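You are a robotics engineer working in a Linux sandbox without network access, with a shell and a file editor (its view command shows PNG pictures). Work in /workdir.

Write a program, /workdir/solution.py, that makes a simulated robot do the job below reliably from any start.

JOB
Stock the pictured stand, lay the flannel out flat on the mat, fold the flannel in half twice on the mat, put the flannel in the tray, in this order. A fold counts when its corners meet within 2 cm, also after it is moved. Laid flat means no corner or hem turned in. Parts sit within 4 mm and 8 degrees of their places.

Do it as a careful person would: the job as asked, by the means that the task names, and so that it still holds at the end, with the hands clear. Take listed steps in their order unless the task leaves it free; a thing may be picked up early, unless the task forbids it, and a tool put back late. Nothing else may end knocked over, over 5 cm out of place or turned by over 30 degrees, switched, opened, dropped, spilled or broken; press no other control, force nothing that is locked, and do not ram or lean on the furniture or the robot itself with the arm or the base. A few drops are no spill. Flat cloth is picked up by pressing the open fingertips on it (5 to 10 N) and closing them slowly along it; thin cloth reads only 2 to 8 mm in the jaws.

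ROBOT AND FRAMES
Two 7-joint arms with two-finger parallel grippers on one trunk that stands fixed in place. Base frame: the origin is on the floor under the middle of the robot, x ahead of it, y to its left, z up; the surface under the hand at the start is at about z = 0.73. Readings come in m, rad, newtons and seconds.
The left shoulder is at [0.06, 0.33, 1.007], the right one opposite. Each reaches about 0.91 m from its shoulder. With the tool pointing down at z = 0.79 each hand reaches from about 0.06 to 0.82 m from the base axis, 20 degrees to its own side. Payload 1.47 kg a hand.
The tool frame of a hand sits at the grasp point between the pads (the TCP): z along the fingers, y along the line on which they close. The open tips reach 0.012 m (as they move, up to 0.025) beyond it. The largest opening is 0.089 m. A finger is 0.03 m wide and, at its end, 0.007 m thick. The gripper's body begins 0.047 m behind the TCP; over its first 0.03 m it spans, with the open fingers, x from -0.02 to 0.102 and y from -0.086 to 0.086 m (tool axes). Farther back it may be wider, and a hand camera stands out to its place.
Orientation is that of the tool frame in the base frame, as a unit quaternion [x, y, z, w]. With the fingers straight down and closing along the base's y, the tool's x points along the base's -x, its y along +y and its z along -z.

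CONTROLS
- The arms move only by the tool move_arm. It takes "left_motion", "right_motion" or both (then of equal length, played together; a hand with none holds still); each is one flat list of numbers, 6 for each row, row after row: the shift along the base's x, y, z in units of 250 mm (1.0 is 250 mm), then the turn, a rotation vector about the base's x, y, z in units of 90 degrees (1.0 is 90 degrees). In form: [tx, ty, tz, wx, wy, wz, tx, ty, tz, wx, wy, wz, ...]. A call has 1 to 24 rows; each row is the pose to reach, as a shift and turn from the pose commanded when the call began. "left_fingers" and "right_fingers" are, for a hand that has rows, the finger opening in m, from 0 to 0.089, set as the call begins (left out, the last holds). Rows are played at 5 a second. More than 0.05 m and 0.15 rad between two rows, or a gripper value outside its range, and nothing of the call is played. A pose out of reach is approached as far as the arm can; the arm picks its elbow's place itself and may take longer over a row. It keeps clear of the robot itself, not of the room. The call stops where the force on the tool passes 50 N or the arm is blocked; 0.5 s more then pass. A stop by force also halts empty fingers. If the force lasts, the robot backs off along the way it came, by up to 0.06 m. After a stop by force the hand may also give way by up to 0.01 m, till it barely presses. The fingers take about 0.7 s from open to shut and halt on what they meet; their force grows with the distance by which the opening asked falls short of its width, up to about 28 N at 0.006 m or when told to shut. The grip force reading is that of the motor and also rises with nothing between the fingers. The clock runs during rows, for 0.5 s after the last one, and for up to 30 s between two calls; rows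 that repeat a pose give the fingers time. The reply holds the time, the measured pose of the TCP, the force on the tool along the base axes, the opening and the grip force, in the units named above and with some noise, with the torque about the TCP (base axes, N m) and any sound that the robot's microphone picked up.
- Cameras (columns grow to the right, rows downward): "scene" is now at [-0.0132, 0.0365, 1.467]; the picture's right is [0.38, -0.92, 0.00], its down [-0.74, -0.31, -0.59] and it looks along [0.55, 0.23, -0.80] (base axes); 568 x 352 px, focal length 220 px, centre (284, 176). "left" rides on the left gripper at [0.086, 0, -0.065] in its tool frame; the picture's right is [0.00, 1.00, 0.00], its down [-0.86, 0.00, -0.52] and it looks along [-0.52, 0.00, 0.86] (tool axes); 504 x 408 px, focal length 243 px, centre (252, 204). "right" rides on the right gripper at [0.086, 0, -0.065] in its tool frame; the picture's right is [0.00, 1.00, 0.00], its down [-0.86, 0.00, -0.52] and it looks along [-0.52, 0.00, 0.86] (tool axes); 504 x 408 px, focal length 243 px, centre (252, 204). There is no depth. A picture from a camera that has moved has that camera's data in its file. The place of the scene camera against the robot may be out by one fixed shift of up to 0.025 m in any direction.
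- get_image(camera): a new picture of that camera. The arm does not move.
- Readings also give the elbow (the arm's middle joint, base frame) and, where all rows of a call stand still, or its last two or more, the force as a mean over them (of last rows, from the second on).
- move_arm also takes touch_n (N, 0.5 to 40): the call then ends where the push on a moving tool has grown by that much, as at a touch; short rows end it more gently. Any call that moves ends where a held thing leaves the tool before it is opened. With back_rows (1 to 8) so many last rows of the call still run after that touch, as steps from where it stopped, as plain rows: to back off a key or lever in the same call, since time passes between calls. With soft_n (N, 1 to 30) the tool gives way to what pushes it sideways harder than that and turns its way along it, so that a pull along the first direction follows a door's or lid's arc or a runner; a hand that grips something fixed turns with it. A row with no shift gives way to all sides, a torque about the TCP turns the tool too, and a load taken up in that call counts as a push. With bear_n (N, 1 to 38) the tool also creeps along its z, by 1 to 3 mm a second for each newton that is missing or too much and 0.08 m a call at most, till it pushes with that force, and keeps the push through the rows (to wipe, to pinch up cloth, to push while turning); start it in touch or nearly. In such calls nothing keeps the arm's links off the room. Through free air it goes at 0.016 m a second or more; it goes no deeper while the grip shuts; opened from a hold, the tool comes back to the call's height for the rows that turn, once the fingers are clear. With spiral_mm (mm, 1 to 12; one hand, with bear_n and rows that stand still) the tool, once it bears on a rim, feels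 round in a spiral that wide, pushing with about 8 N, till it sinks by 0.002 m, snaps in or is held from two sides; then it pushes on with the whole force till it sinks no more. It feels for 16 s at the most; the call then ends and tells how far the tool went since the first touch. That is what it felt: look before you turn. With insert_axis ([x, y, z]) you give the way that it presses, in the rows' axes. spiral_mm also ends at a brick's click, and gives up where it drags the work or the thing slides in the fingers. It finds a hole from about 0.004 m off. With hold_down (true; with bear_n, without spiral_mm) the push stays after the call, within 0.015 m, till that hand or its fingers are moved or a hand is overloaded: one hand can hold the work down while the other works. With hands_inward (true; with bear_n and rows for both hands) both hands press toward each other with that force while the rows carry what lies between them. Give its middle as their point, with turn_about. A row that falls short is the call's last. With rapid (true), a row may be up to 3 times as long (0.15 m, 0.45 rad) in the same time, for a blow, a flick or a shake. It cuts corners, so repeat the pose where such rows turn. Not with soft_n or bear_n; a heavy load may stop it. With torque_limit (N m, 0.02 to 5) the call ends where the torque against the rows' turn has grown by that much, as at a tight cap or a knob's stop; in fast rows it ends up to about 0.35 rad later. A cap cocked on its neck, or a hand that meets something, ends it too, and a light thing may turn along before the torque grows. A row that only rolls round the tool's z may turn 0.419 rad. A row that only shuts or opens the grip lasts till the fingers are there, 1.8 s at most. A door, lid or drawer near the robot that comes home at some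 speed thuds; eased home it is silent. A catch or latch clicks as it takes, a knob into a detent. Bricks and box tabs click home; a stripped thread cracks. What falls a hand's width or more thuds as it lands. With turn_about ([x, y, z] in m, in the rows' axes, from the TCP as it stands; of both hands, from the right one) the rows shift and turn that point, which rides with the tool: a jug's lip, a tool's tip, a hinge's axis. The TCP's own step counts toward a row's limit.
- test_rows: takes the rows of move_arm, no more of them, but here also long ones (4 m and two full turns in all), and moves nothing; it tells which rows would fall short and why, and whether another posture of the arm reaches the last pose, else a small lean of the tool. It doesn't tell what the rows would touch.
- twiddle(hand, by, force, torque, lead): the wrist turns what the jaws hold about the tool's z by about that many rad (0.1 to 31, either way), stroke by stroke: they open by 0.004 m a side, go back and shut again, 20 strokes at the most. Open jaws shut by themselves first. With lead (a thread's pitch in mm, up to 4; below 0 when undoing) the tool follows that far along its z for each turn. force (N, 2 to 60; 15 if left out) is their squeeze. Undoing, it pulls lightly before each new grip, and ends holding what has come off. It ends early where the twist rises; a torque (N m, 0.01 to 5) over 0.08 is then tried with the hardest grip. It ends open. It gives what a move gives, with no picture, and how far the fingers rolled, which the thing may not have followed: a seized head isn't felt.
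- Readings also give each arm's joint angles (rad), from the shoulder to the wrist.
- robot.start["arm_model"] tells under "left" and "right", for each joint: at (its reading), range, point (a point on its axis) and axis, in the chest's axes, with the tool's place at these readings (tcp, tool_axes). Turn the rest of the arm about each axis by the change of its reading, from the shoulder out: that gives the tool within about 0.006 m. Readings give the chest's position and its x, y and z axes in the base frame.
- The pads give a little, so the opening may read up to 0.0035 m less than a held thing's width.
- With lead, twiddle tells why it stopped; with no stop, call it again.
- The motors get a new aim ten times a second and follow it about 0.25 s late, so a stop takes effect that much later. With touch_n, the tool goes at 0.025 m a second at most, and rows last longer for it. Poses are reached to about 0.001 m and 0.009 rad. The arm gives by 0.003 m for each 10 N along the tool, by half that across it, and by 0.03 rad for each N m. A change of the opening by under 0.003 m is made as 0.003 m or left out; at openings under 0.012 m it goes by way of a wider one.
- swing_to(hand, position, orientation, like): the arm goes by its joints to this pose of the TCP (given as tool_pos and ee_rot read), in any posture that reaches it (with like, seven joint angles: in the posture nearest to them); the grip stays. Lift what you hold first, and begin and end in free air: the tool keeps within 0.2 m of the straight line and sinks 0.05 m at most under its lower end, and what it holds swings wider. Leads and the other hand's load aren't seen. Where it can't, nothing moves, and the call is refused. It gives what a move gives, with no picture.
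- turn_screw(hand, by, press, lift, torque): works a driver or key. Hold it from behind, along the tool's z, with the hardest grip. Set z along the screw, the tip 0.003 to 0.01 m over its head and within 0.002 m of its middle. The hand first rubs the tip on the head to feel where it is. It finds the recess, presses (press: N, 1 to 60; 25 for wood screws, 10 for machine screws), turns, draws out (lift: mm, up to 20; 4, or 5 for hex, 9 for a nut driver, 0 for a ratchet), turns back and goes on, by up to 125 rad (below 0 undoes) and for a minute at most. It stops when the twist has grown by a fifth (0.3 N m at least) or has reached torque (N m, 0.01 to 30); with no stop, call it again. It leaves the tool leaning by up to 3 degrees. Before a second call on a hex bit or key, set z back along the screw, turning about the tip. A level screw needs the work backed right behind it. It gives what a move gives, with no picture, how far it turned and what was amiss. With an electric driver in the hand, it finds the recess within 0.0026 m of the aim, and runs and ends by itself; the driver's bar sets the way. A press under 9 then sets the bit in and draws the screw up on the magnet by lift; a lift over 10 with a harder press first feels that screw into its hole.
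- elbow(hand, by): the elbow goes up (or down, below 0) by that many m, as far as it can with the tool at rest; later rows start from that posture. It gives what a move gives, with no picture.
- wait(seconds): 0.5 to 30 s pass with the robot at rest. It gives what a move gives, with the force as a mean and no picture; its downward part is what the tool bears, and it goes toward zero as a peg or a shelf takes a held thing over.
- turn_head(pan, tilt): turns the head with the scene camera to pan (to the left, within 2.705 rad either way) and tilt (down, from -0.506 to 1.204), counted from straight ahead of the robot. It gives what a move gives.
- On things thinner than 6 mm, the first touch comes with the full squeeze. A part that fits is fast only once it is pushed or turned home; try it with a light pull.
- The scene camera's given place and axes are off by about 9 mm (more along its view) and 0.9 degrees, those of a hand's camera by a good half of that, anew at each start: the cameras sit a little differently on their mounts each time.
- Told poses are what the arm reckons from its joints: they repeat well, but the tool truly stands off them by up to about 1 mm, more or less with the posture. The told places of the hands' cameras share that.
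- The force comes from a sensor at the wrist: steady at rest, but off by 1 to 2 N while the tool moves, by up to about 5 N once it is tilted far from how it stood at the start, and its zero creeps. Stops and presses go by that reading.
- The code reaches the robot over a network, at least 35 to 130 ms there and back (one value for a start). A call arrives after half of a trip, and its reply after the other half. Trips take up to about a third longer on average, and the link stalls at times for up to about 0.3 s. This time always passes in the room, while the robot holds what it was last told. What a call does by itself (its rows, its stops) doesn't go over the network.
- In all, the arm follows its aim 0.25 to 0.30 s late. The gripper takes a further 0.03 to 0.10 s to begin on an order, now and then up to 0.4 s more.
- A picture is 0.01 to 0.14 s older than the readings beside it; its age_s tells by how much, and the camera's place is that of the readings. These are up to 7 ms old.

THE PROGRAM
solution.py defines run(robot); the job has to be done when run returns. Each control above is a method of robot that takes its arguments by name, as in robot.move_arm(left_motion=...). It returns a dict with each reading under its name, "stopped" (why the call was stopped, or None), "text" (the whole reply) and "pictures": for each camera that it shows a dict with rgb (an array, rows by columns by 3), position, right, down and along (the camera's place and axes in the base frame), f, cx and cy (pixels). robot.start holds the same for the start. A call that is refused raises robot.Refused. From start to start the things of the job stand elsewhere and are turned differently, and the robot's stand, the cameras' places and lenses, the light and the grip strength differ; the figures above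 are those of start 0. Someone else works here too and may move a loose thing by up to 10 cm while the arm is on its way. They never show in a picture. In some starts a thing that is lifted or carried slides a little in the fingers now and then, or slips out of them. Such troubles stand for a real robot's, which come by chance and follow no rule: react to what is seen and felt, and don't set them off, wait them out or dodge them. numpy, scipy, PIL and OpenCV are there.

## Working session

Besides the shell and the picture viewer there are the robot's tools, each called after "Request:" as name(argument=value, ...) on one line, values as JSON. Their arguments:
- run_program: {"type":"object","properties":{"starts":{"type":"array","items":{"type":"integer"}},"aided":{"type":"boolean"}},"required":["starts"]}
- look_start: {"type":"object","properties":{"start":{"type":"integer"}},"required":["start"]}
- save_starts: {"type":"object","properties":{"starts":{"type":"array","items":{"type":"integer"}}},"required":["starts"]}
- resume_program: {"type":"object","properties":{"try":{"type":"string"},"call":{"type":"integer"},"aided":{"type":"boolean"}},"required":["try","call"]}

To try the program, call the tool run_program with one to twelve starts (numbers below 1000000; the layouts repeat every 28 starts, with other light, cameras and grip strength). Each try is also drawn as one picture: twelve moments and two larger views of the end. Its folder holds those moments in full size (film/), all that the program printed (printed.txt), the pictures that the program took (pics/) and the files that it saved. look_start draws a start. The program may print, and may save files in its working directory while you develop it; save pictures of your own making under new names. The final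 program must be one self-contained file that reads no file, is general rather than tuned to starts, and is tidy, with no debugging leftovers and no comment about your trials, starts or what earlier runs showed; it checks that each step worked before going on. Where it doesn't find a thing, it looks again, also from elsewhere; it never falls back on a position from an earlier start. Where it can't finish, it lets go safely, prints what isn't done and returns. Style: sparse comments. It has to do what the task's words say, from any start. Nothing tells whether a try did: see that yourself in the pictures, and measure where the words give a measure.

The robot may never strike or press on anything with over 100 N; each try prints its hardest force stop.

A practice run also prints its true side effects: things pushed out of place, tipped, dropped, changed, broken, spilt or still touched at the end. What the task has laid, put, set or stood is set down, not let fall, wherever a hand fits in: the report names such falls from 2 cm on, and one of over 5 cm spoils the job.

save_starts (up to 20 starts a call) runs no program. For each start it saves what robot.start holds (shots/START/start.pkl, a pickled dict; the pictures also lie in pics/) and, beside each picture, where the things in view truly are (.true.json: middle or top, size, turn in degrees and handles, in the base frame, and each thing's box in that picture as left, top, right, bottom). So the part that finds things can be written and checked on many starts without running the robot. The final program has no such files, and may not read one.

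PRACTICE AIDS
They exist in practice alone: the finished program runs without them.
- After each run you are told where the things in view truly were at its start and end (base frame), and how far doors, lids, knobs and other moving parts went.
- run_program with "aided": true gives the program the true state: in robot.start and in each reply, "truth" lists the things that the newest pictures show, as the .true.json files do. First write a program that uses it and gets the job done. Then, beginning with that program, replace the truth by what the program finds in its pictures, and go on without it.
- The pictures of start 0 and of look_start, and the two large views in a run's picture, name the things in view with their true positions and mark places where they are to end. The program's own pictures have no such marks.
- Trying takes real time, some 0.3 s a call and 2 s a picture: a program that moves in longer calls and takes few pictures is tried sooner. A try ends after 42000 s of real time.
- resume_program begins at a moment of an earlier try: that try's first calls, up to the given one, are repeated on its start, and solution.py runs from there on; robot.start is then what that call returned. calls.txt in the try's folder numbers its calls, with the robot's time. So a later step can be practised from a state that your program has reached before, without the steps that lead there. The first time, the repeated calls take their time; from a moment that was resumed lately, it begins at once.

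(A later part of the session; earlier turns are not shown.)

```bash
cd /workdir && grep -h -E '^fold2.* A[0-9]+' runs/07[28]_*/printed.txt runs/08*/printed.txt | sed -E 's/^fold2 //; s/hang[0-9,]+ //; s/ >.*//' | awk '{for(i=1;i<=NF;i++) if($i ~ /^A[0-9]+/) print substr($i,2), $0}' | sort -n | cut -c1-110; echo; grep -h -E '^stow.*hang.* A[0-9]+' runs/07[28]_*/printed.txt runs/08*/printed.txt | sed -E 's/^stow //; s/ >.*//' | awk '{for(i=1;i<=NF;i++) if($i ~ /^A[0-9]+/) print substr($i,2), $0}' | sort -n | cut -c1-130
```

```text
11 g3.6 g4.7 173,176 f.979 A11 x-8,0,-3,-10 y1,0,7,-2 z6,1,1,1
11 g3.7 g4.7 172,175 f.981 A11 x-4,0,1,-7 y-2,0,2,-5 z5,3,1,1
12 g3.5 g4.7 S12.4 172,174 f.975 A12 x-6,0,-5,-11 y1,0,5,-4 z5,1,1,1
13 g3.2 g4.7 173,179 f.949 A13 x-1,0,-2,-8 y-10,0,1,-6 z10,7,3,1
13 g3.5 g4.3 171,177 f.982 A13 x-6,0,0,-10 y1,0,4,-1 z13,3,2,1
13 g4.0 g4.8 S10.5 172,174 f.979 A13 x-7,0,-7,-9 y0,0,4,-5 z9,9,6,1
13 g4.0 g5.2 172,183 f.933 A13 x-1,0,-3,-10 y1,0,11,1 z8,5,6,1
14 g3.9 g4.3 S12.4 172,175 f.968 A14 x-7,0,-2,-12 y1,0,2,-5 z7,5,4,1
14 g4.5 g4.8 173,174 f.970 A14 x-1,0,-5,-13 y-2,0,-1,-1 z9,5,2,1
15 g4.0 g4.4 173,175 f.974 A15 x-4,0,-6,-14 y0,0,2,-5 z10,2,1,1
15 g4.0 g5.6 S13.7 175,176 f.975 A15 x0,0,-2,-13 y-1,0,-2,-5 z7,4,2,1
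16 g3.2 g5.3 180,179 f.913 A16 x0,0,-3,-15 y-9,0,4,-4 z1,1,1,1
16 g3.5 g4.4 S16.1 172,177 f.979 A16 x-12,0,-6,-15 y-2,0,5,-5 z14,3,2,1
16 g3.6 g4.3 171,175 f.979 A16 x-9,0,-5,-15 y0,0,5,-5 z7,3,2,3
16 g3.9 g4.8 S15.7 173,176 f.983 A16 x1,0,-1,-14 y-4,0,0,-3 z7,6,4,3
16 g4.0 g5.2 S15.8 171,175 f.986 A16 x2,0,-2,-13 y-2,0,-2,-6 z3,2,1,1
17 g3.6 g4.3 171,176 f.962 A17 x-12,0,-2,-16 y5,0,7,-2 z5,1,1,1
17 g3.6 g4.4 171,177 f.966 A17 x-12,0,-5,-16 y-1,0,5,-6 z8,5,4,4
17 g4.1 g4.9 174,173 f.965 A17 x-4,0,-1,-5 y1,0,2,-6 z16,12,1,1
18 g3.6 g4.4 175,175 f.963 A18 x-4,0,-4,-16 y-4,0,0,-6 z6,5,2,1
18 g3.6 g4.9 171,176 f.979 A18 x-7,0,-8,-17 y1,0,1,-6 z7,5,3,1
18 g3.7 g4.4 173,177 f.977 A18 x-8,0,-2,-14 y7,0,5,-8 z8,7,1,3
18 g3.9 g4.3 S16.1 173,174 f.981 A18 x-2,0,-6,-16 y-4,0,0,-6 z6,5,4,1
19 g3.6 g4.4 S13.6 174,174 f.970 A19 x-4,0,-1,-14 y-3,0,-1,-4 z18,7,1,2
19 g3.6 g4.8 170,175 f.971 A19 x0,0,1,-13 y2,0,3,-1 z14,6,4,1
19 g3.6 g4.8 172,178 f.968 A19 x-12,0,-5,-15 y-2,0,6,-2 z15,1,1,1
19 g3.9 g4.7 172,176 f.970 A19 x-4,0,-4,-18 y-5,0,-2,-6 z15,1,1,4
20 g3.6 g3.9 175,180 f.959 A20 x-13,0,-2,-14 y-8,0,4,-5 z12,2,1,1
20 g3.6 g4.3 171,174 f.963 A20 x-4,0,-5,-19 y-2,0,-4,-4 z5,3,1,1
20 g3.7 g4.4 S21.0 172,180 f.971 A20 x-13,0,-5,-19 y-7,0,7,-7 z9,1,1,1
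20 g3.9 g4.4 172,181 f.955 A20 x-19,0,-1,-20 y0,0,7,0 z7,4,2,2
20 g6.1 g5.1 175,175 f.980 A20 x1,0,-2,-12 y-12,0,-8,-12 z14,12,1,1
21 g3.5 g4.4 173,177 f.976 A21 x-2,0,-5,-20 y-3,0,-1,-5 z6,4,3,3
21 g3.5 g4.4 S20.3 174,178 f.970 A21 x-12,0,-5,-20 y-4,0,5,-7 z4,3,1,1
22 g3.5 g4.9 171,182 f.962 A22 x-19,0,-10,-21 y-1,0,3,-6 z16,4,1,2
22 g3.5 g6.1 175,177 f.953 A22 x-5,0,0,-20 y-2,0,3,6 z17,16,14,9
23 g4.3 g5.7 173,175 f.976 A23 x-2,0,-4,-23 y-1,0,1,-4 z11,4,2,2
25 g4.1 g4.8 174,175 f.967 A25 x-1,0,-3,-24 y1,0,5,-5 z8,6,2,5
25 g4.1 g4.9 174,174 f.975 A25 x-3,0,-14,-21 y0,0,-7,-11 z11,10,1,2
29 g3.7 g4.3 173,184 f.942 A29 x-17,0,1,-22 y-3,0,12,-5 z7,7,4,1
34 g3.6 g3.6 171,186 f.943 A34 x-20,0,-5,-30 y-10,0,11,-12 z1,1,1,1
42 g3.6 g3.6 172,186 f.931 A42 x-18,0,-5,-35 y-14,0,-3,-22 z5,6,4,1
46 g3.7 g4.4 178,182 f.941 A46 x-17,0,-3,-37 y-9,0,12,-19 z19,6,1,1

9 g4.3,5.8 hang140,153,151,149 171,173 f.986 A9 x-8,0,-4,-7 y3,0,4,1 z11,9,8,7
10 g4.9,5.9 hang140,150,154,149 B6.0 FORCED 171,174 f.975 A10 x-8,0,-1,-7 y-6,0,-8,-5 z8,8,7,5
11 g3.1,6.6 hang136,150,149,148 B5.3 172,173 f.968 A11 x-10,0,-4,-6 y-5,0,-4,-5 z13,12,12,5
11 g4.5,6.4 hang140,151,152,149 B4.6 177,174 f.965 A11 x-3,0,-2,-7 y-2,0,-10,-8 z13,9,7,5
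13 g4.1,5.9 hang136,149,144,150 174,172 f.971 A13 x-7,0,-2,-4 y-5,0,-2,-2 z17,17,6,5
13 g4.3,5.9 hang136,153,151,151 171,174 f.985 A13 x-12,0,-2,-7 y3,0,3,2 z10,12,10,5
14 g4.4,6.4 hang132,150,146,149 172,172 f.982 A14 x-11,0,-2,-5 y-5,0,-4,-7 z15,7,6,5
15 g4.0,6.1 hang140,150,152,150 B3.3 FORCED 174,172 f.974 A15 x-4,0,-2,-5 y-2,0,-8,-5 z21,12,8,6
15 g4.1,5.1 hang140,153,154,149 172,174 f.967 A15 x-5,0,0,-6 y12,0,3,-1 z13,13,6,6
16 g4.3,6.0 hang134,147,150,145 177,173 f.964 A16 x-7,0,2,-3 y-7,0,0,2 z18,11,7,5
16 g4.5,5.1 hang137,150,152,148 B7.9 175,175 f.959 A16 x-8,0,0,-8 y-14,0,-6,-4 z11,12,10,6
17 d31 g4.8,3.6 hang146,162,159,153 171,180 f.974 A17 x-12,0,-3,-14 y-3,0,6,-7 z12,9,8,8
18 d34 g3.6,4.3 hang133,152,152,152 176,172 f.956 A18 x-15,0,-3,-4 y-9,0,2,0 z12,15,12,11
18 g3.2,4.8 hang135,148,150,150 179,171 f.947 A18 x-10,0,-1,-4 y-7,0,-18,-12 z10,8,7,5
20 d34 g4.4,6.1 hang128,153,152,152 178,174 f.961 A20 x-19,0,-4,-7 y-6,0,4,3 z9,8,7,5
20 d36 g3.6,4.8 hang131,151,152,150 171,173 f.968 A20 x-15,0,-5,-9 y-12,0,-12,-9 z14,10,8,6
21 g4.4,4.1 hang129,153,153,147 B8.1 170,180 f.955 A21 x-19,0,-6,-16 y-7,0,2,-10 z13,6,6,5
21 g4.4,4.8 hang130,150,148,149 177,175 f.953 A21 x-15,0,-2,-7 y-6,0,4,0 z18,6,5,5
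22 d35 g4.4,4.4 hang129,154,153,143 173,179 f.960 A22 x-22,0,-2,-16 y-4,0,2,-5 z11,10,9,6
22 g4.8,4.0 hang129,154,152,150 B7.5 173,178 f.964 A22 x-19,0,-5,-12 y-3,0,3,-3 z18,7,6,5
23 Er12.5 g4.0,4.7 hang128,152,152,154 B12.8 175,174 f.953 A23 x-22,0,-6,-7 y-4,0,-3,-3 z10,7,6,5
25 d32 g3.9,4.3 hang131,149,151,151 174,173 f.977 A25 x-18,0,-3,-5 y-16,0,-19,-17 z18,11,11,8
25 d33 g4.0,3.6 hang138,159,160,152 175,182 f.946 A25 x-19,0,-3,-14 y-16,0,-5,-10 z8,11,7,5
25 d40 g3.3,5.3 hang151,154,154,141 168,178 f.964 A25 x-2,0,-8,-22 y7,0,-8,-7 z10,8,9,7
26 d38 g4.5,4.8 hang128,153,151,145 173,179 f.953 A26 x-21,0,-4,-15 y-9,0,-3,-13 z18,6,5,5
27 g3.7,4.4 hang131,143,150,149 175,173 f.954 A27 x-8,0,4,2 y-23,0,-13,-11 z7,19,7,5
28 d36 g4.3,4.1 hang126,155,156,159 181,176 f.941 A28 x-26,0,-2,-2 y-5,0,3,6 z13,8,6,5
31 El11.2 Er11.2 g4.4,4.4 hang115,149,145,150 B8.0 179,174 f.941 A31 x-31,0,-2,-3 y1,0,7,2 z13,17,13,6
32 g9.0,4.3 hang110,135,134,151 B12.3 177,175 f.934 A32 x-23,0,-6,8 y4,0,-1,0 z11,10,9,5
47 d32 g4.1,5.3 hang110,158,155,153 172,178 f.964 A47 x-46,0,-3,-8 y11,0,4,-1 z11,8,6,5
47 g3.5,8.4 hang107,133,131,167 179,185 f.912 A47 x-19,0,-2,24 y-6,0,-2,9 z21,14,5,10
```

```bash
cd /workdir && wc -l src/* && cat src/50_cloth.py
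```

```text
   289 src/10_core.py
   127 src/20_view.py
   352 src/25_shape.py
   143 src/28_bench.py
   441 src/30_stand.py
   176 src/40_outline.py
   129 src/45_room.py
   643 src/50_cloth.py
    22 src/90_main.py
  2322 total

# ---------------------------------------------------------------- handling the flannel

# depth: how far in from a hem or crease the cloth is held. overlap: how far in from its side. gap, gathered: the openings
# between which the pressed fingers gather a ridge. drift: how far the hand moves inward meanwhile, so that the outer finger
# sweeps an edge up. tilt: sets both fingertips down. press: the push. rise: how far the hand lifts off before it shuts.
# top: the cloth's height. least: what the shut jaws read with all layers in them. hang: how far the cloth hangs from them.
# sweep: how far it is stroked flat when let go.
Bite = namedtuple("Bite", "depth overlap gap gathered drift tilt press rise top least hang sweep")
HEM = Bite(0.034, 0.012, 0.044, 0.012, 0.016, 0.02, 6, 0, 0.002, 0.0015, 0.301, 0.06)
TOP_LAYER = HEM._replace(gap=0.04, drift=0, tilt=0, press=5, top=0.004)
SHEET = Bite(0.018, 0.012, 0.048, 0.022, 0, 0, 6, 0.006, 0.002, 0.0018, 0.1495, 0)
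CREASE = Bite(0.018, 0.01, 0.052, 0.026, 0, 0, 8, 0.0075, 0.004, 0.003, 0.1495, 0)
LAYERS = Bite(0.026, 0.017, 0.05, 0.01, 0, 0, 0, 0, 0.004, 0.00415, 0.1415, 0)
PACKET = Bite(0.036, 0.012, 0.048, 0.012, 0.018, 0.04, 7, 0, 0.007, 0.003, 0.1495, 0)
JAMMED = 0.0095
LEANS = sorted(grid(np.linspace(-0.7, 0.7, 15), np.linspace(-0.4, 0.4, 9)), key=lambda lean: lean ** 2 @ [1, 3])
Stop = namedtuple("Stop", "place height yaw")
Spot = namedtuple("Spot", "middle way run_up")
Step = namedtuple("Step", "do worked repeatable height top name")


class Pinch(namedtuple("Pinch", "hand mark offset inset yaw inward bite cost")):
    """A pinch beside a mark, which is a point of the flannel's outline."""

    @staticmethod
    def across(hand, mark, along, inward, bite, turn, inset=0.0):
        offset = inward * (bite.depth - bite.gap / 2) * (bite.drift > 0) + along * (bite.overlap + inset)
        yaw = wrap(angle_of(along) + turn, azimuth(hand, mark + offset) - PI)
        return Pinch(hand, mark, offset, inset, yaw, inward, bite, min(1.0, 3 * abs(turn)) + 20 * inset)

    @property
    def held(self):
        return self.mark + self.offset + self.inward * self.bite.drift

    def with_bite(self, **changes):
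        return self._replace(bite=self.bite._replace(**changes))

    def pose(self, z):
        return Pose.by_point(vec(self.mark + self.offset, z), self.yaw, self.inward * self.bite.tilt)


def abreast(middle, facing, span):
    """The places of the two hands side by side."""
    return {hand: middle + side * span / 2 * left_of(heading(facing)) for hand, side in zip(HANDS, (1, -1))}


def trailing(length, run_up, floor=0.0):
    """How far short of their last place, and how high, the hands pass as they lay down cloth that hangs by length.
    The lower hem touches down at a glancing angle, so that it is dragged out straight and not turned under."""
    room = min(1.0, run_up / 0.08)
    return [(length + run_up, length + 0.04), (length + run_up, length + 0.006 * room), (length - 0.025, length - 0.011 - 0.008 * room),
            (0.03, floor + 0.035), (0.012, floor + 0.016), (0, floor + 0.008)]


class Hands:
    """Pinches, carries and lets go of cloth."""

    def __init__(self, bench):
        self.bench, self.rig = bench, bench.rig
        self.holding, self.missed, self.touched, self.leeway = {}, [], False, 0.0

    # ---- planning

    def lack(self, hand, pose, gap):
        """By how much reach and room fall short at a pose, in m."""
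        elbow_room = norm((pose.point([0, 0, -0.25]) - SHOULDER[hand])[:2]) - 0.225
        slacks = [reach_slack(hand, pose) - 0.012, elbow_room, 0.08 * (wrist_slack(hand, pose) - 0.28),
                  3 * self.bench.hand_room(pose, gap, 0, floor=TABLE - 0.005)]
        return -sum(min(0, slack) for slack in slacks)

    def strain(self, pinch):
        """How awkward a pinch is: more so over the board's edge or where one has missed, impossible over the tray's rim."""
        pose, partner = pinch.pose(self.bench.support(pinch.held) + 0.005), other_hand(pinch.hand)
        swept = pose.point(grid((-0.017, 0, 0.017), np.linspace(-1, 1, 9) * (pinch.bite.gap / 2 + 0.009), [tip_reach(0)]))
        tray, board, lack = self.bench[TRAY].inset(swept), self.bench[BOARD].inset(swept), self.lack(pinch.hand, pose, pinch.bite.gap)
        if lack > 0.008 or tray.min() < 0.004 and tray.max() > 0 or partner in self.holding and apart(pose, self.rig.aim[partner]) < 0.008:
            return np.inf
        misses = sum(norm(pinch.held - other.held) < 0.03 and abs(wrap(pinch.yaw - other.yaw, 0, PI)) < 0.3 for other in self.missed)
        return pinch.cost + 0.6 * misses + 100 * lack + 2 * (board.min() < 0 < board.max())

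    def posture(self, hand, stop, way):
        """The most upright pose for a stop, leaning along the way rather than aside, with its cost."""
        best = (np.inf, None)
        for ahead, aside in LEANS:
            cost = ahead ** 2 + 3 * aside ** 2
            if cost > best[0]:
                break
            height = TABLE + stop.height + 0.017 * (abs(ahead) + abs(aside))
            pose = Pose.by_point(vec(stop.place, height), stop.yaw, ahead * way + aside * left_of(way))
            best = min(best, (cost + 200 * self.lack(hand, pose, 0.028), pose), key=lambda option: option[0])
        crossed = max(0, -stop.place[1] * np.sign(SHOULDER[hand][1]) - 0.3)
        return best[0] + 8 * crossed, best[1]

    def routes(self, stops, way):
        """The hands' poses for their stops, and how awkward they are at the worst."""
        postures = {hand: [self.posture(hand, stop, way) for stop in stops[hand]] for hand in stops}
        routes = {hand: [pose for _, pose in postures[hand]] for hand in stops}
        crowding = max(max(0, 0.012 - apart(a, b)) for a, b in zip(*routes.values())) if len(routes) > 1 else 0
        return routes, sum(max(cost for cost, _ in postures[hand]) for hand in stops) + 1000 * crowding

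    def best_pair(self, options, stops_of, way, limit):
        """The easiest pair of pinches, of each hand's options, with which the stops can be reached; with its cost."""
        rated = [[(self.strain(pinch), pinch) for pinch in options[hand]] for hand in HANDS]
        best = (limit, None)
        for (first, left), (second, right) in sorted(itertools.product(*rated), key=lambda pair: pair[0][0] + pair[1][0])[:12]:
            if first + second >= best[0]:
                break
            pair = {"left": left, "right": right}
            best = min(best, (first + second + self.routes(stops_of(pair), way)[1], pair), key=lambda option: option[0])
        return best

    # ---- handling

    def holds(self):
        """Whether each hand that had cloth still has it."""
        kept = {hand: pinch for hand, pinch in self.holding.items() if self.rig.gap(hand) > 0.001}
        whole, self.holding = len(kept) == len(self.holding), kept
        return whole

    def tips(self, hand):
        return self.rig.pose(hand).point([0, 0, tip_reach(0)])

    def hover(self, pinch):
        arrived = self.bench.travel(pinch.hand, pinch.pose(self.bench.support(pinch.held) + 0.06), fingers=pinch.bite.gap)
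        if arrived:
            self.rig.raise_elbow(pinch.hand)
        else:
            self.missed.append(pinch)
        return arrived

    def press(self, pinches):
        """Sets the open fingertips on the cloth. Returns whether they bear on it."""
        rig, force, self.touched = self.rig, max(pinch.bite.press for pinch in pinches), True
        rig.move({pinch.hand: [pinch.pose(self.bench.support(pinch.held) + pinch.bite.top + 0.003)] for pinch in pinches}, step=0.012, rest=1)
        return self.bear([pinch.hand for pinch in pinches], force)

    def bear(self, hands, force):
        return any(self.rig.stay(hands, 7, bear_n=force) and all(self.rig.force(hand)[2] > 0.4 * force for hand in hands) for _ in range(3))

    def tilt_down(self, pinch):
        """Tilts a hand that presses on a heap of cloth till its outer finger touches the ground beside it."""
        rig, hand, gap = self.rig, pinch.hand, pinch.bite.gap
        for _ in range(2):
            ends = rig.pose(hand).point(grid([0], (-gap / 2 - 0.003, gap / 2 + 0.003), [tip_reach(gap)]))
            aloft = ends[:, 2].min() - self.bench.support(pinch.held)
            dbg("  aloft", hand, round(aloft * 1000, 1))
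            if aloft > 0.001:
                pinch = pinch.with_bite(tilt=pinch.bite.tilt + min(0.15, (aloft + 0.0005) / (gap + 0.006)))
                rig.go(hand, pinch.pose(self.tips(hand)[2]), rest=1)
                self.bear([hand], pinch.bite.press)
            else:
                break

    def ease(self, pinch):
        """Frees jaws that a rolled crease has jammed: they tip the roll over and take it anew."""
        rig, hand, place = self.rig, pinch.hand, self.tips(pinch.hand)
        for _ in range(3):
            if rig.gap(hand) > JAMMED:
                dbg("ease", hand, rig.gap(hand))
                rig.go(hand, Pose.by_point(place + 0.005 * UP, pinch.yaw, -0.45 * pinch.inward), rest=1)
                rig.stay(hand, 1, fingers=0.02)
                rig.go(hand, Pose.by_point(place, pinch.yaw), rest=1)
                rig.stay(hand, 2, fingers=0)

    def close(self, pinches, bearing):
        """Closes the pressed fingers step by step and lifts a little. Returns whether each hand has caught cloth."""
        rig, bite, hands = self.rig, pinches[0].bite, [pinch.hand for pinch in pinches]
        steps = max(1, round((bite.gap - bite.gathered) / 0.008))
        for opening in np.linspace(bite.gap, bite.gathered, steps + 1)[1:]:
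            if bearing:
                rig.move({pinch.hand: [rig.aim[pinch.hand].moved(vec(pinch.inward * bite.drift / steps, 0))] for pinch in pinches},
                         fingers=opening, bear_n=bite.press)
                bearing = not rig.now["stopped"]
        if bearing:
            if bite.rise:
                rig.move({hand: [rig.aim[hand].moved(bite.rise * UP)] for hand in hands}, rest=1)
            rig.stay(hands, 1, fingers=0)
            dbg("  shut", [rig.gap(hand) for hand in hands])
            dbg_look(self, "shut", hands)
            for pinch in pinches if bite.top == PACKET.top else []:
                self.ease(pinch)
        rig.move({pinch.hand: [Pose.by_point(self.tips(pinch.hand) + 0.02 * UP, pinch.yaw)] for pinch in pinches}, step=0.008, rest=1)
        dbg("pinch", bearing, hands, [rig.gap(hand) for hand in hands])
        self.holding.update((pinch.hand, pinch) for pinch in pinches if bearing and HEM.least <= rig.gap(pinch.hand) < 0.016)
        empty = [pinch for pinch in pinches if pinch.hand not in self.holding]
        self.missed += empty
        if empty:
            rig.stay([pinch.hand for pinch in empty], 3, fingers=bite.gap)
        return not empty

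    def full(self):
        """Whether each hand has a full ridge of cloth; one that jams the jaws loses its inner layers."""
        return all(pinch.bite.least < self.rig.gap(hand) < JAMMED for hand, pinch in self.holding.items())

    def take_tip(self, pinch):
        """Goes over a tip of the flannel, follows it if it has shifted and pinches it. Returns whether the hand holds it."""
        for _ in range(4):
            if self.strain(pinch) == np.inf or not self.hover(pinch):
                break
            into = unit(pinch.held - pinch.mark)
            near = Outline(self.rig.look(pinch.hand), pinch.mark, 0.24, self.bench.support(pinch.held) - TABLE + pinch.bite.top)
            tip = near.tip_near(pinch.mark, into)
            dbg("near", pinch.hand, None if tip is None else (tip - pinch.mark) * 1000, corner_truth(pinch.mark if tip is None else tip))
            if tip is not None and self.strain(pinch._replace(mark=tip)) < np.inf:
                pinch = pinch._replace(mark=tip)
            if near.covers(pinch.mark + pinch.offset):
                bearing = self.press([pinch])
                if bearing and pinch.bite.drift and not near.covers(pinch.mark + pinch.offset - pinch.inward * pinch.bite.gap / 2):
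                    self.tilt_down(pinch)
                if self.close([pinch], bearing):
                    return True
                pinch = pinch._replace(offset=pinch.offset + 0.007 * into)
            elif near.found:
                pinch = pinch._replace(mark=near.outermost(pinch.mark, -into))
            else:
                break
        self.missed.append(pinch)
        return False

    def take_together(self, pinches):
        """Pinches with the hovering hands at once. Returns whether each holds the cloth well."""
        return self.close(pinches, self.press(pinches)) and self.full()

    def take_layers(self, crease, hems):
        """Pinches two layers at their open hems. Lifting their crease raises a ridge in both; nearly shut fingers run down it
        to the hems and sink, which nests the outer layer on the inner one."""
        rig, hand, along, span = self.rig, hems.hand, unit(hems.held - crease.held), norm(hems.held - crease.held)

        def astride(distance, height, lean):
            return Pose.by_point(vec(crease.held + distance * along, TABLE + height), hems.yaw, -lean * along)

        def raised(height, lean=0.0):
            return Pose.by_point(vec(crease.held, TABLE + height), crease.yaw, lean * along)

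        rig.go(hand, astride(0.08, 0.112, 0.5), fingers=hems.bite.gap)
        rig.go(crease.hand, raised(0.085, 0.15), step=0.008, rest=1)
        rig.go(hand, astride(0.056, 0.082, 0.5), astride(0.048, 0.059, 0.5), step=0.01, rest=1)
        rig.stay(hand, 3, fingers=hems.bite.gathered)
        for low, high, step in ((0.039, 0.085, 0.008), (0.016, 0.062, 0.005)):
            rig.move({hand: [astride(span - 0.015, low, 0.33)], crease.hand: [raised(high)]}, step=step, rest=2)
        rig.stay(hand, 1, fingers=0)
        dbg_look(self, "shut", [hand])
        dbg("pinch", True, [hand], [rig.gap(hand)])
        self.holding[hand] = hems
        return self.holds() and self.full()

    def poise(self, pair, outline):
        """Brings both hands over their pinches. Returns whether the flannel still lies there as outlined."""
        self.bench.park("left")
        return self.hover(pair["right"]) and self.hover(pair["left"]) and outline.unmoved([self.rig.look(hand) for hand in HANDS])

    def take_both(self, pair):
        """Pinches with both poised hands. Returns whether both hold the cloth well."""
        if pair["left"].bite is not CREASE:
            return self.take_together(list(pair.values()))
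        self.touched = self.take_together([pair["left"]])
        return self.touched and self.take_layers(pair["left"], pair["right"])

    def carry(self, stops, way, step, rest=0, **options):
        """Takes the held cloth through stops. Returns whether all went well."""
< truncated lines 273-418 >
...      return all(any(norm(tip.p - end) < 0.075 for end in ends) for tip in tips)

        def unfolds(a, b):
            return any(joins(outline.box[side:side + 2], a, b) for side in self.open_sides[:1])

        # Taking the edge just laid again only helps a flannel that is nearly open and was held cleanly. An open one gains by
        # being turned over, as it is when the right hand comes first; a curled corner that is left alone then faces the mat.
        again = 3 + self.repeats if self.snagged or self.repeats else np.interp(outline.area / SIDE ** 2, (0.84, 0.88, 0.94, 0.97), (3, -1, -1, 2.5))
        hems = sorted(((cost + again * joins(self.laid_edge, a, b) - 4 * unfolds(a, b), a, b) for cost, a, b in outline.hems()),
                      key=lambda hem: hem[0])
        best = (hems[0][0] + 4 if hems else 0, None, False)
        for (cost, a, b), (first, second) in itertools.product(hems, (HANDS, HANDS[::-1])):
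            turn = abs(wrap(angle_of(spot.way) - PI / 2 - angle_of(a.p - b.p if first == "left" else b.p - a.p)))
            cost += 0.3 * turn - 1.5 * (first == "right" and bool(self.curled) and not (joins(self.curled, a) or joins(self.curled, b)))
            if cost < best[0] and turn < 1.9:
                options = {first: list(self.pinches(first, a, 1)), second: list(self.pinches(second, b, -1))}
                strain, pair = self.best_pair(options, stops_of, -spot.way, best[0] - cost)
                if pair:
                    best = (cost + strain, [pair[first], pair[second]][::1 if a.angle < b.angle else -1], joins(self.laid_edge, a, b))
        dbg("choose %.2f" % best[0], best[1] and [(p.hand, p.mark, round(p.yaw, 2), p.bite.drift > 0, corner_truth(p.mark)) for p in best[1]])
        self.repeats = (self.repeats + 1) * best[2]
        return best[1]

    def take_hem(self, first, second):
        """Pinches one tip, draws it aside if the other hand needs the room, and pinches the other."""
        self.bench.park(second.hand)
        if not self.take_tip(first):
            return False
        away = unit(first.mark - second.mark)
        for shift in np.arange(0, 0.13, 0.02):
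            stop = Stop(self.holding[first.hand].held + away * shift, 0.02 + 0.012 * (shift > 0), first.yaw)
            pose = self.posture(first.hand, stop, away)[1]
            if min(apart(pose, second.pose(TABLE + up)) for up in (0, 0.06)) > 0.025:
                break
        if shift > 0 and not self.drag(first.hand, stop, away):
            return False
        return self.take_tip(second) and len(self.holding) == 2

    def lay(self, pair, spot):
        """Lifts the held hem, draws it taut and lays the flannel on the spot."""
        way, widest = -spot.way, SIDE + 0.008 - sum(HEM.overlap + pinch.inset for pinch in pair.values())
        span = min(norm(self.tips("left") - self.tips("right")), widest - 0.015)
        while span < 0.25 and self.routes(self.lifting(pair, spot, span), way)[1] > 2:
            span += 0.02
        if not self.carry(self.lifting(pair, spot, span), way, 0.035, rest=2):
            return
        if not self.carry({hand: stops[:1] for hand, stops in self.laying(pair, spot, widest).items()}, way, 0.003, touch_n=4):
            return
        dbg("stretched", span, norm(self.tips("left") - self.tips("right")), self.rig.gap("left"), self.rig.gap("right"))
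        laying = self.laying(pair, spot, norm(self.tips("left") - self.tips("right")) - 0.005)
        self.snagged = self.doubled or max(self.rig.gap(hand) for hand in HANDS) > 0.0034
        if not self.carry({hand: stops[:3] for hand, stops in laying.items()}, way, 0.025, rest=3):
            return
        dbg_look(self, "hang")
        self.open_sides = self.open_sides[1:]
        if self.carry({hand: stops[3:] for hand, stops in laying.items()}, way, 0.026, rest=2):
            self.place, self.laid_edge, self.missed = spot.middle, [self.tips(hand)[:2] + 0.02 * spot.way for hand in HANDS], []
            self.release(spot.way, HEM.sweep)

    def draw(self, outline):
        """Draws a tip of the flannel out, and toward the place where both hands reach well."""
        shift, mat, options = (self.HANDY + self.bench[MAT].p[:2]) / 2 - outline.middle, self.bench[MAT].p[:2], []
        for tip, hand, side in itertools.product(outline.tips, HANDS, (1, -1)):
            outward = unit(tip.p - outline.middle)
            goal = np.clip(tip.p + shift + 0.05 * outward, mat - 0.17, mat + 0.17)
            for pinch in self.pinches(hand, tip, side):
                stop = Stop(goal, 0.03, wrap(pinch.yaw, azimuth(hand, goal) - PI))
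                if abs(stop.yaw - pinch.yaw) < 1:
                    options.append((self.strain(pinch) + tip.angle - 15 * outward @ (goal - tip.p), pinch, stop))
        options = [(cost + self.posture(pinch.hand, stop, pinch.inward)[0], pinch, stop)
                   for cost, pinch, stop in sorted(options, key=lambda option: option[0])[:12] if cost < np.inf]
        if not options:
            raise Trouble("the flannel lies where no hand can pinch it")
        _, pinch, stop = min(options, key=lambda option: option[0])
        dbg("draw", pinch.hand, pinch.mark, stop.place, corner_truth(pinch.mark))
        self.bench.park(other_hand(pinch.hand))
        if self.take_tip(pinch) and self.drag(pinch.hand, stop, pinch.inward):
            self.place = (outline.middle + stop.place) / 2

    def spread(self, outline):
        """One step toward a flat flannel: a hem is taken and laid afresh or, if none can be, a tip is drawn out."""
        self.doubled = bool(self.laid_edge) and outline.area < 0.62 * SIDE ** 2 and self.passes % 3 < 2
        spot = self.spot(PI, SIDE, SIDE, 0.08)
        dbg("spot", spot.middle - self.bench[MAT].p[:2], spot, self.doubled)
        pinches = self.choose(outline, spot)
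        if pinches is None:
            self.draw(outline)
        elif self.take_hem(*pinches):
            self.lay({pinch.hand: pinch for pinch in pinches}, spot)
        self.passes, self.curled = self.passes + 1, []
        return True

    def is_flat(self, outline):
        """Whether it lies open and square on the mat, with its far corners, which end up on the outside of the packet, not curled up."""
        slack = 0.0007 * max(0, self.passes - 4)
        dbg("flat %.1f %.1f" % (1000 * outline.unevenness(), 1000 * outline.shear()), (1000 * outline.bluntness()).round())
        if outline.unevenness() > 0.012 + 1.2 * slack or outline.bluntness().max() > 0.0105 + 0.3 * slack or outline.shear() > 0.009 + slack:
            return False
        if self.bench[MAT].inset(outline.corners).min() < -0.012:
            return False
        for corner, yaw, limit in zip(outline.corners[2:], (-1.0, 1.0 - 2 * PI), (0.008, 0.006)):
            height = outline.curl(corner, self.bench.view_of("left", corner, 0.13, yaw, 1.0))
            dbg("curl %.1f" % (1000 * height), corner_truth(corner))
            if height > limit + max(slack, 0.0012 * self.doubts):
                self.curled, self.doubts = [corner], self.doubts + 1
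                return False
        return True

    # ---- folding and stowing

    def moving(self, pair, spot):
        """The stops that lift the flannel by a crease till it hangs, and trail it down on a spot."""
        left, right = (pair[hand].held for hand in HANDS)
        turn, span, stops = wrap(angle_of(spot.way) - PI / 2 - angle_of(left - right)), 0.99 * norm(left - right), {}
        aside = left_of(spot.way) * (sum(pinch.offset for pinch in pair.values()) @ turned(-turn).apply(vec(left_of(spot.way), 0))[:2]) / 2
        floor = self.bench.support(spot.middle) - TABLE + pair["left"].bite.top / 2
        for hand, pinch in pair.items():
            length = pinch.bite.hang
            end = spot.middle + spot.way * (length - SIDE / 4) + aside
            path = [(end - spot.way * short, up, turn) for short, up in trailing(length, spot.run_up, floor)]
            shares = np.arange(0, 1, 0.55 / max(abs(turn), 0.55))
            path = [((1 - share) * (left + right) / 2 + share * path[0][0], path[0][1], share * turn) for share in shares] + path
            stops[hand] = [Stop(abreast(place, angle_of(left - right) - PI / 2 + twist, span)[hand], up, pinch.yaw + twist) for place, up, twist in path]
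        return stops

    @staticmethod
    def at_ends(marks, bites):
        """Each hand's ways of pinching its end of the line between two marks; on a short line the cameras must face outward."""
        along = unit(marks[1] - marks[0])
        ways = grid((0, PI), (0, 0.017, 0.034, 0.05)) if bites[0] is SHEET else grid((0, 0.15, 0.3), [0])
        return {hand: [Pinch.across(hand, mark, side * along, left_of(along), bite, turn, inset) for turn, inset in ways]
                for hand, mark, bite, side in zip(HANDS, marks, bites, (1, -1))}

    def take_up(self, outline, marks, bites, spot):
        """Lifts the flannel by the line between two marks and brings it to where it starts to trail. Returns whether it did."""
        pair = self.best_pair(self.at_ends(marks, bites), lambda pair: self.moving(pair, spot), spot.way, 8)[1]
        dbg("plan", spot, pair and [(p.mark, round(p.yaw, 2)) for p in pair.values()])
        if not (pair and self.poise(pair, outline) and self.take_both(pair)):
            return False
        self.place = spot.middle
        return self.carry({hand: stops[:-5] for hand, stops in self.moving(pair, spot).items()}, spot.way, 0.022, rest=1)

    def lay_down(self, spot):
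        """Trails the hanging flannel onto a spot. Returns whether both hands brought it there."""
        dbg_look(self, "high")
        stops = self.moving(self.holding, spot)
        if not (self.carry({hand: stops[hand][-6:-4] for hand in HANDS}, spot.way, 0.02, rest=2)
                and self.carry({hand: stops[hand][-4:] for hand in HANDS}, spot.way, 0.024, rest=1)):
            return False
        dbg_look(self, "down")
        self.place, self.laid_edge = spot.middle, [self.tips(hand)[:2] + 0.02 * spot.way for hand in HANDS]
        self.release(spot.way)
        return True

    def first_fold(self, outline):
        """Lifts the flannel by its middle so that its halves hang together, turns it and lays it down as a strip with the crease
        on the left and the near half, whose corners were pinched last, underneath."""
        spot = self.spot(PI / 2, SIDE / 2, SIDE, 0.11)
        return self.take_up(outline, outline.midline(LEFT_SIDE), (SHEET, SHEET), spot) and self.lay_down(spot)

    def second_fold(self, outline):
        """Folds the strip in the same way, to a packet with the new crease toward the robot."""
        spot, layers = self.spot(PI + 0.08, SIDE / 2, SIDE / 2, 0.11), LAYERS._replace(least=max(0.0032, LAYERS.least - self.leeway / 6))
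        return self.take_up(outline, outline.midline(LEFT_SIDE), (CREASE, layers), spot) and self.lay_down(spot)

    def stow(self, outline):
        """Carries the packet by its crease and draws it into the tray over the far rim."""
        def spot_in(tray):
            way = -heading(tray_heading(tray))
            return Spot(tray.p[:2] - 0.006 * way, way, 0.08)

        tray, depth = Clearer(self.bench).find_tray(), PACKET.depth + (0, -0.003, 0.003, -0.006, 0.006)[self.stalls]
        bite = PACKET._replace(depth=depth, gap=depth + PACKET.gathered, drift=depth / 2, hang=(SIDE - depth) / 2)
        if not self.take_up(outline, outline.crease_ends(), (bite, bite), spot_in(tray)):
            return False
        seen = find_level(TRAY, [self.rig.look(hand) for hand in HANDS], tray.p, np.arange(0, PI / 2, 0.04))
        dbg("tray from above", seen.score, against_truth(seen))
        if seen.score > 0.3 and 0.008 < norm(seen.p - tray.p) < 0.13:
            tray = self.bench.note(seen)
        return self.lay_down(spot_in(tray))

    def is_strip(self, outline):
        return outline.is_folded(SIDE / 2, SIDE + 0.003, self.leeway)

    def is_packet(self, outline):
        if not outline.is_folded(SIDE / 2, SIDE / 2, self.leeway + 0.006):
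            return False
        self.bench.park("left")
        stagger = outline.stagger(self.bench.view_of("right", outline.box[2], 0.13, -4.4, 0.9))
        dbg("stagger %.1f" % (1000 * stagger))
        return stagger < 0.021 + self.leeway

    def in_tray(self, outline):
        return self.bench[TRAY].inset(outline.points).min() > 0.003

    def is_stowed(self, outline):
        """Whether it lies inside the tray's rim with its corners still together."""
        tray, leeway = fit(self.bench[TRAY], [outline.view], (8, 6, 4, 3, 2), LEVEL), self.leeway + 0.004
        dbg("tray at last", tray.score, against_truth(tray), tray.inset(outline.points).min())
        dbg("blunt %.1f" % (1000 * outline.bluntness().max()))
        self.bench.note(tray if tray.score > 0.3 else Clearer(self.bench).find_tray())
        return self.in_tray(outline) and outline.is_folded(SIDE / 2, SIDE / 2, leeway) and outline.bluntness().max() < 0.01 + leeway

    def run(self):
        """Does one step at a time and looks. A step that fails is repeated if it can be; else the flannel is laid out afresh."""
        def untouched_sheet(outline):
            return not self.touched and outline.unevenness() < 0.016

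        def untouched_strip(outline):
            return not self.touched and outline.is_folded(SIDE / 2, SIDE, self.leeway + 0.004)

        def stray_packet(outline):
            return not self.in_tray(outline) and outline.is_folded(SIDE / 2, SIDE / 2, self.leeway + 0.008)

        steps = [Step(self.spread, self.is_flat, None, 0.42, HEM.top, "lay the flannel out flat"),
                 Step(self.first_fold, self.is_strip, untouched_sheet, 0.35, CREASE.top, "fold the flannel once"),
                 Step(self.second_fold, self.is_packet, untouched_strip, 0.28, PACKET.top, "fold the flannel again"),
                 Step(self.stow, self.is_stowed, stray_packet, 0.3, PACKET.top, "put the flannel in the tray")]
        self.bench.lowest = TABLE + 0.13
        Clearer(self.bench).run()
        done, outline = 0, self.look()
        for count in range(self.MOST_STEPS):
            step, self.touched, self.leeway = steps[done], False, 0.0003 * max(0, count - 32)
            finished = step.do(outline)
            self.let_go()
            outline = self.look(step.height, step.top)
            if finished and step.worked(outline):
                done, self.stalls = done + 1, 0
            elif done and self.stalls < 4 and step.repeatable(outline):
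                self.stalls += 1
            elif done:
                done, self.stalls, self.passes = 0, 0, 0
                self.open_sides = [RIGHT_SIDE] if outline.size[1] > 0.22 else [FAR_SIDE, RIGHT_SIDE]
            dbg("STEP", step.name, "->", done, "t=%.0f" % self.rig.now["t"])
            if done == len(steps):
                return
        raise Trouble("it could not " + steps[done].name)
```

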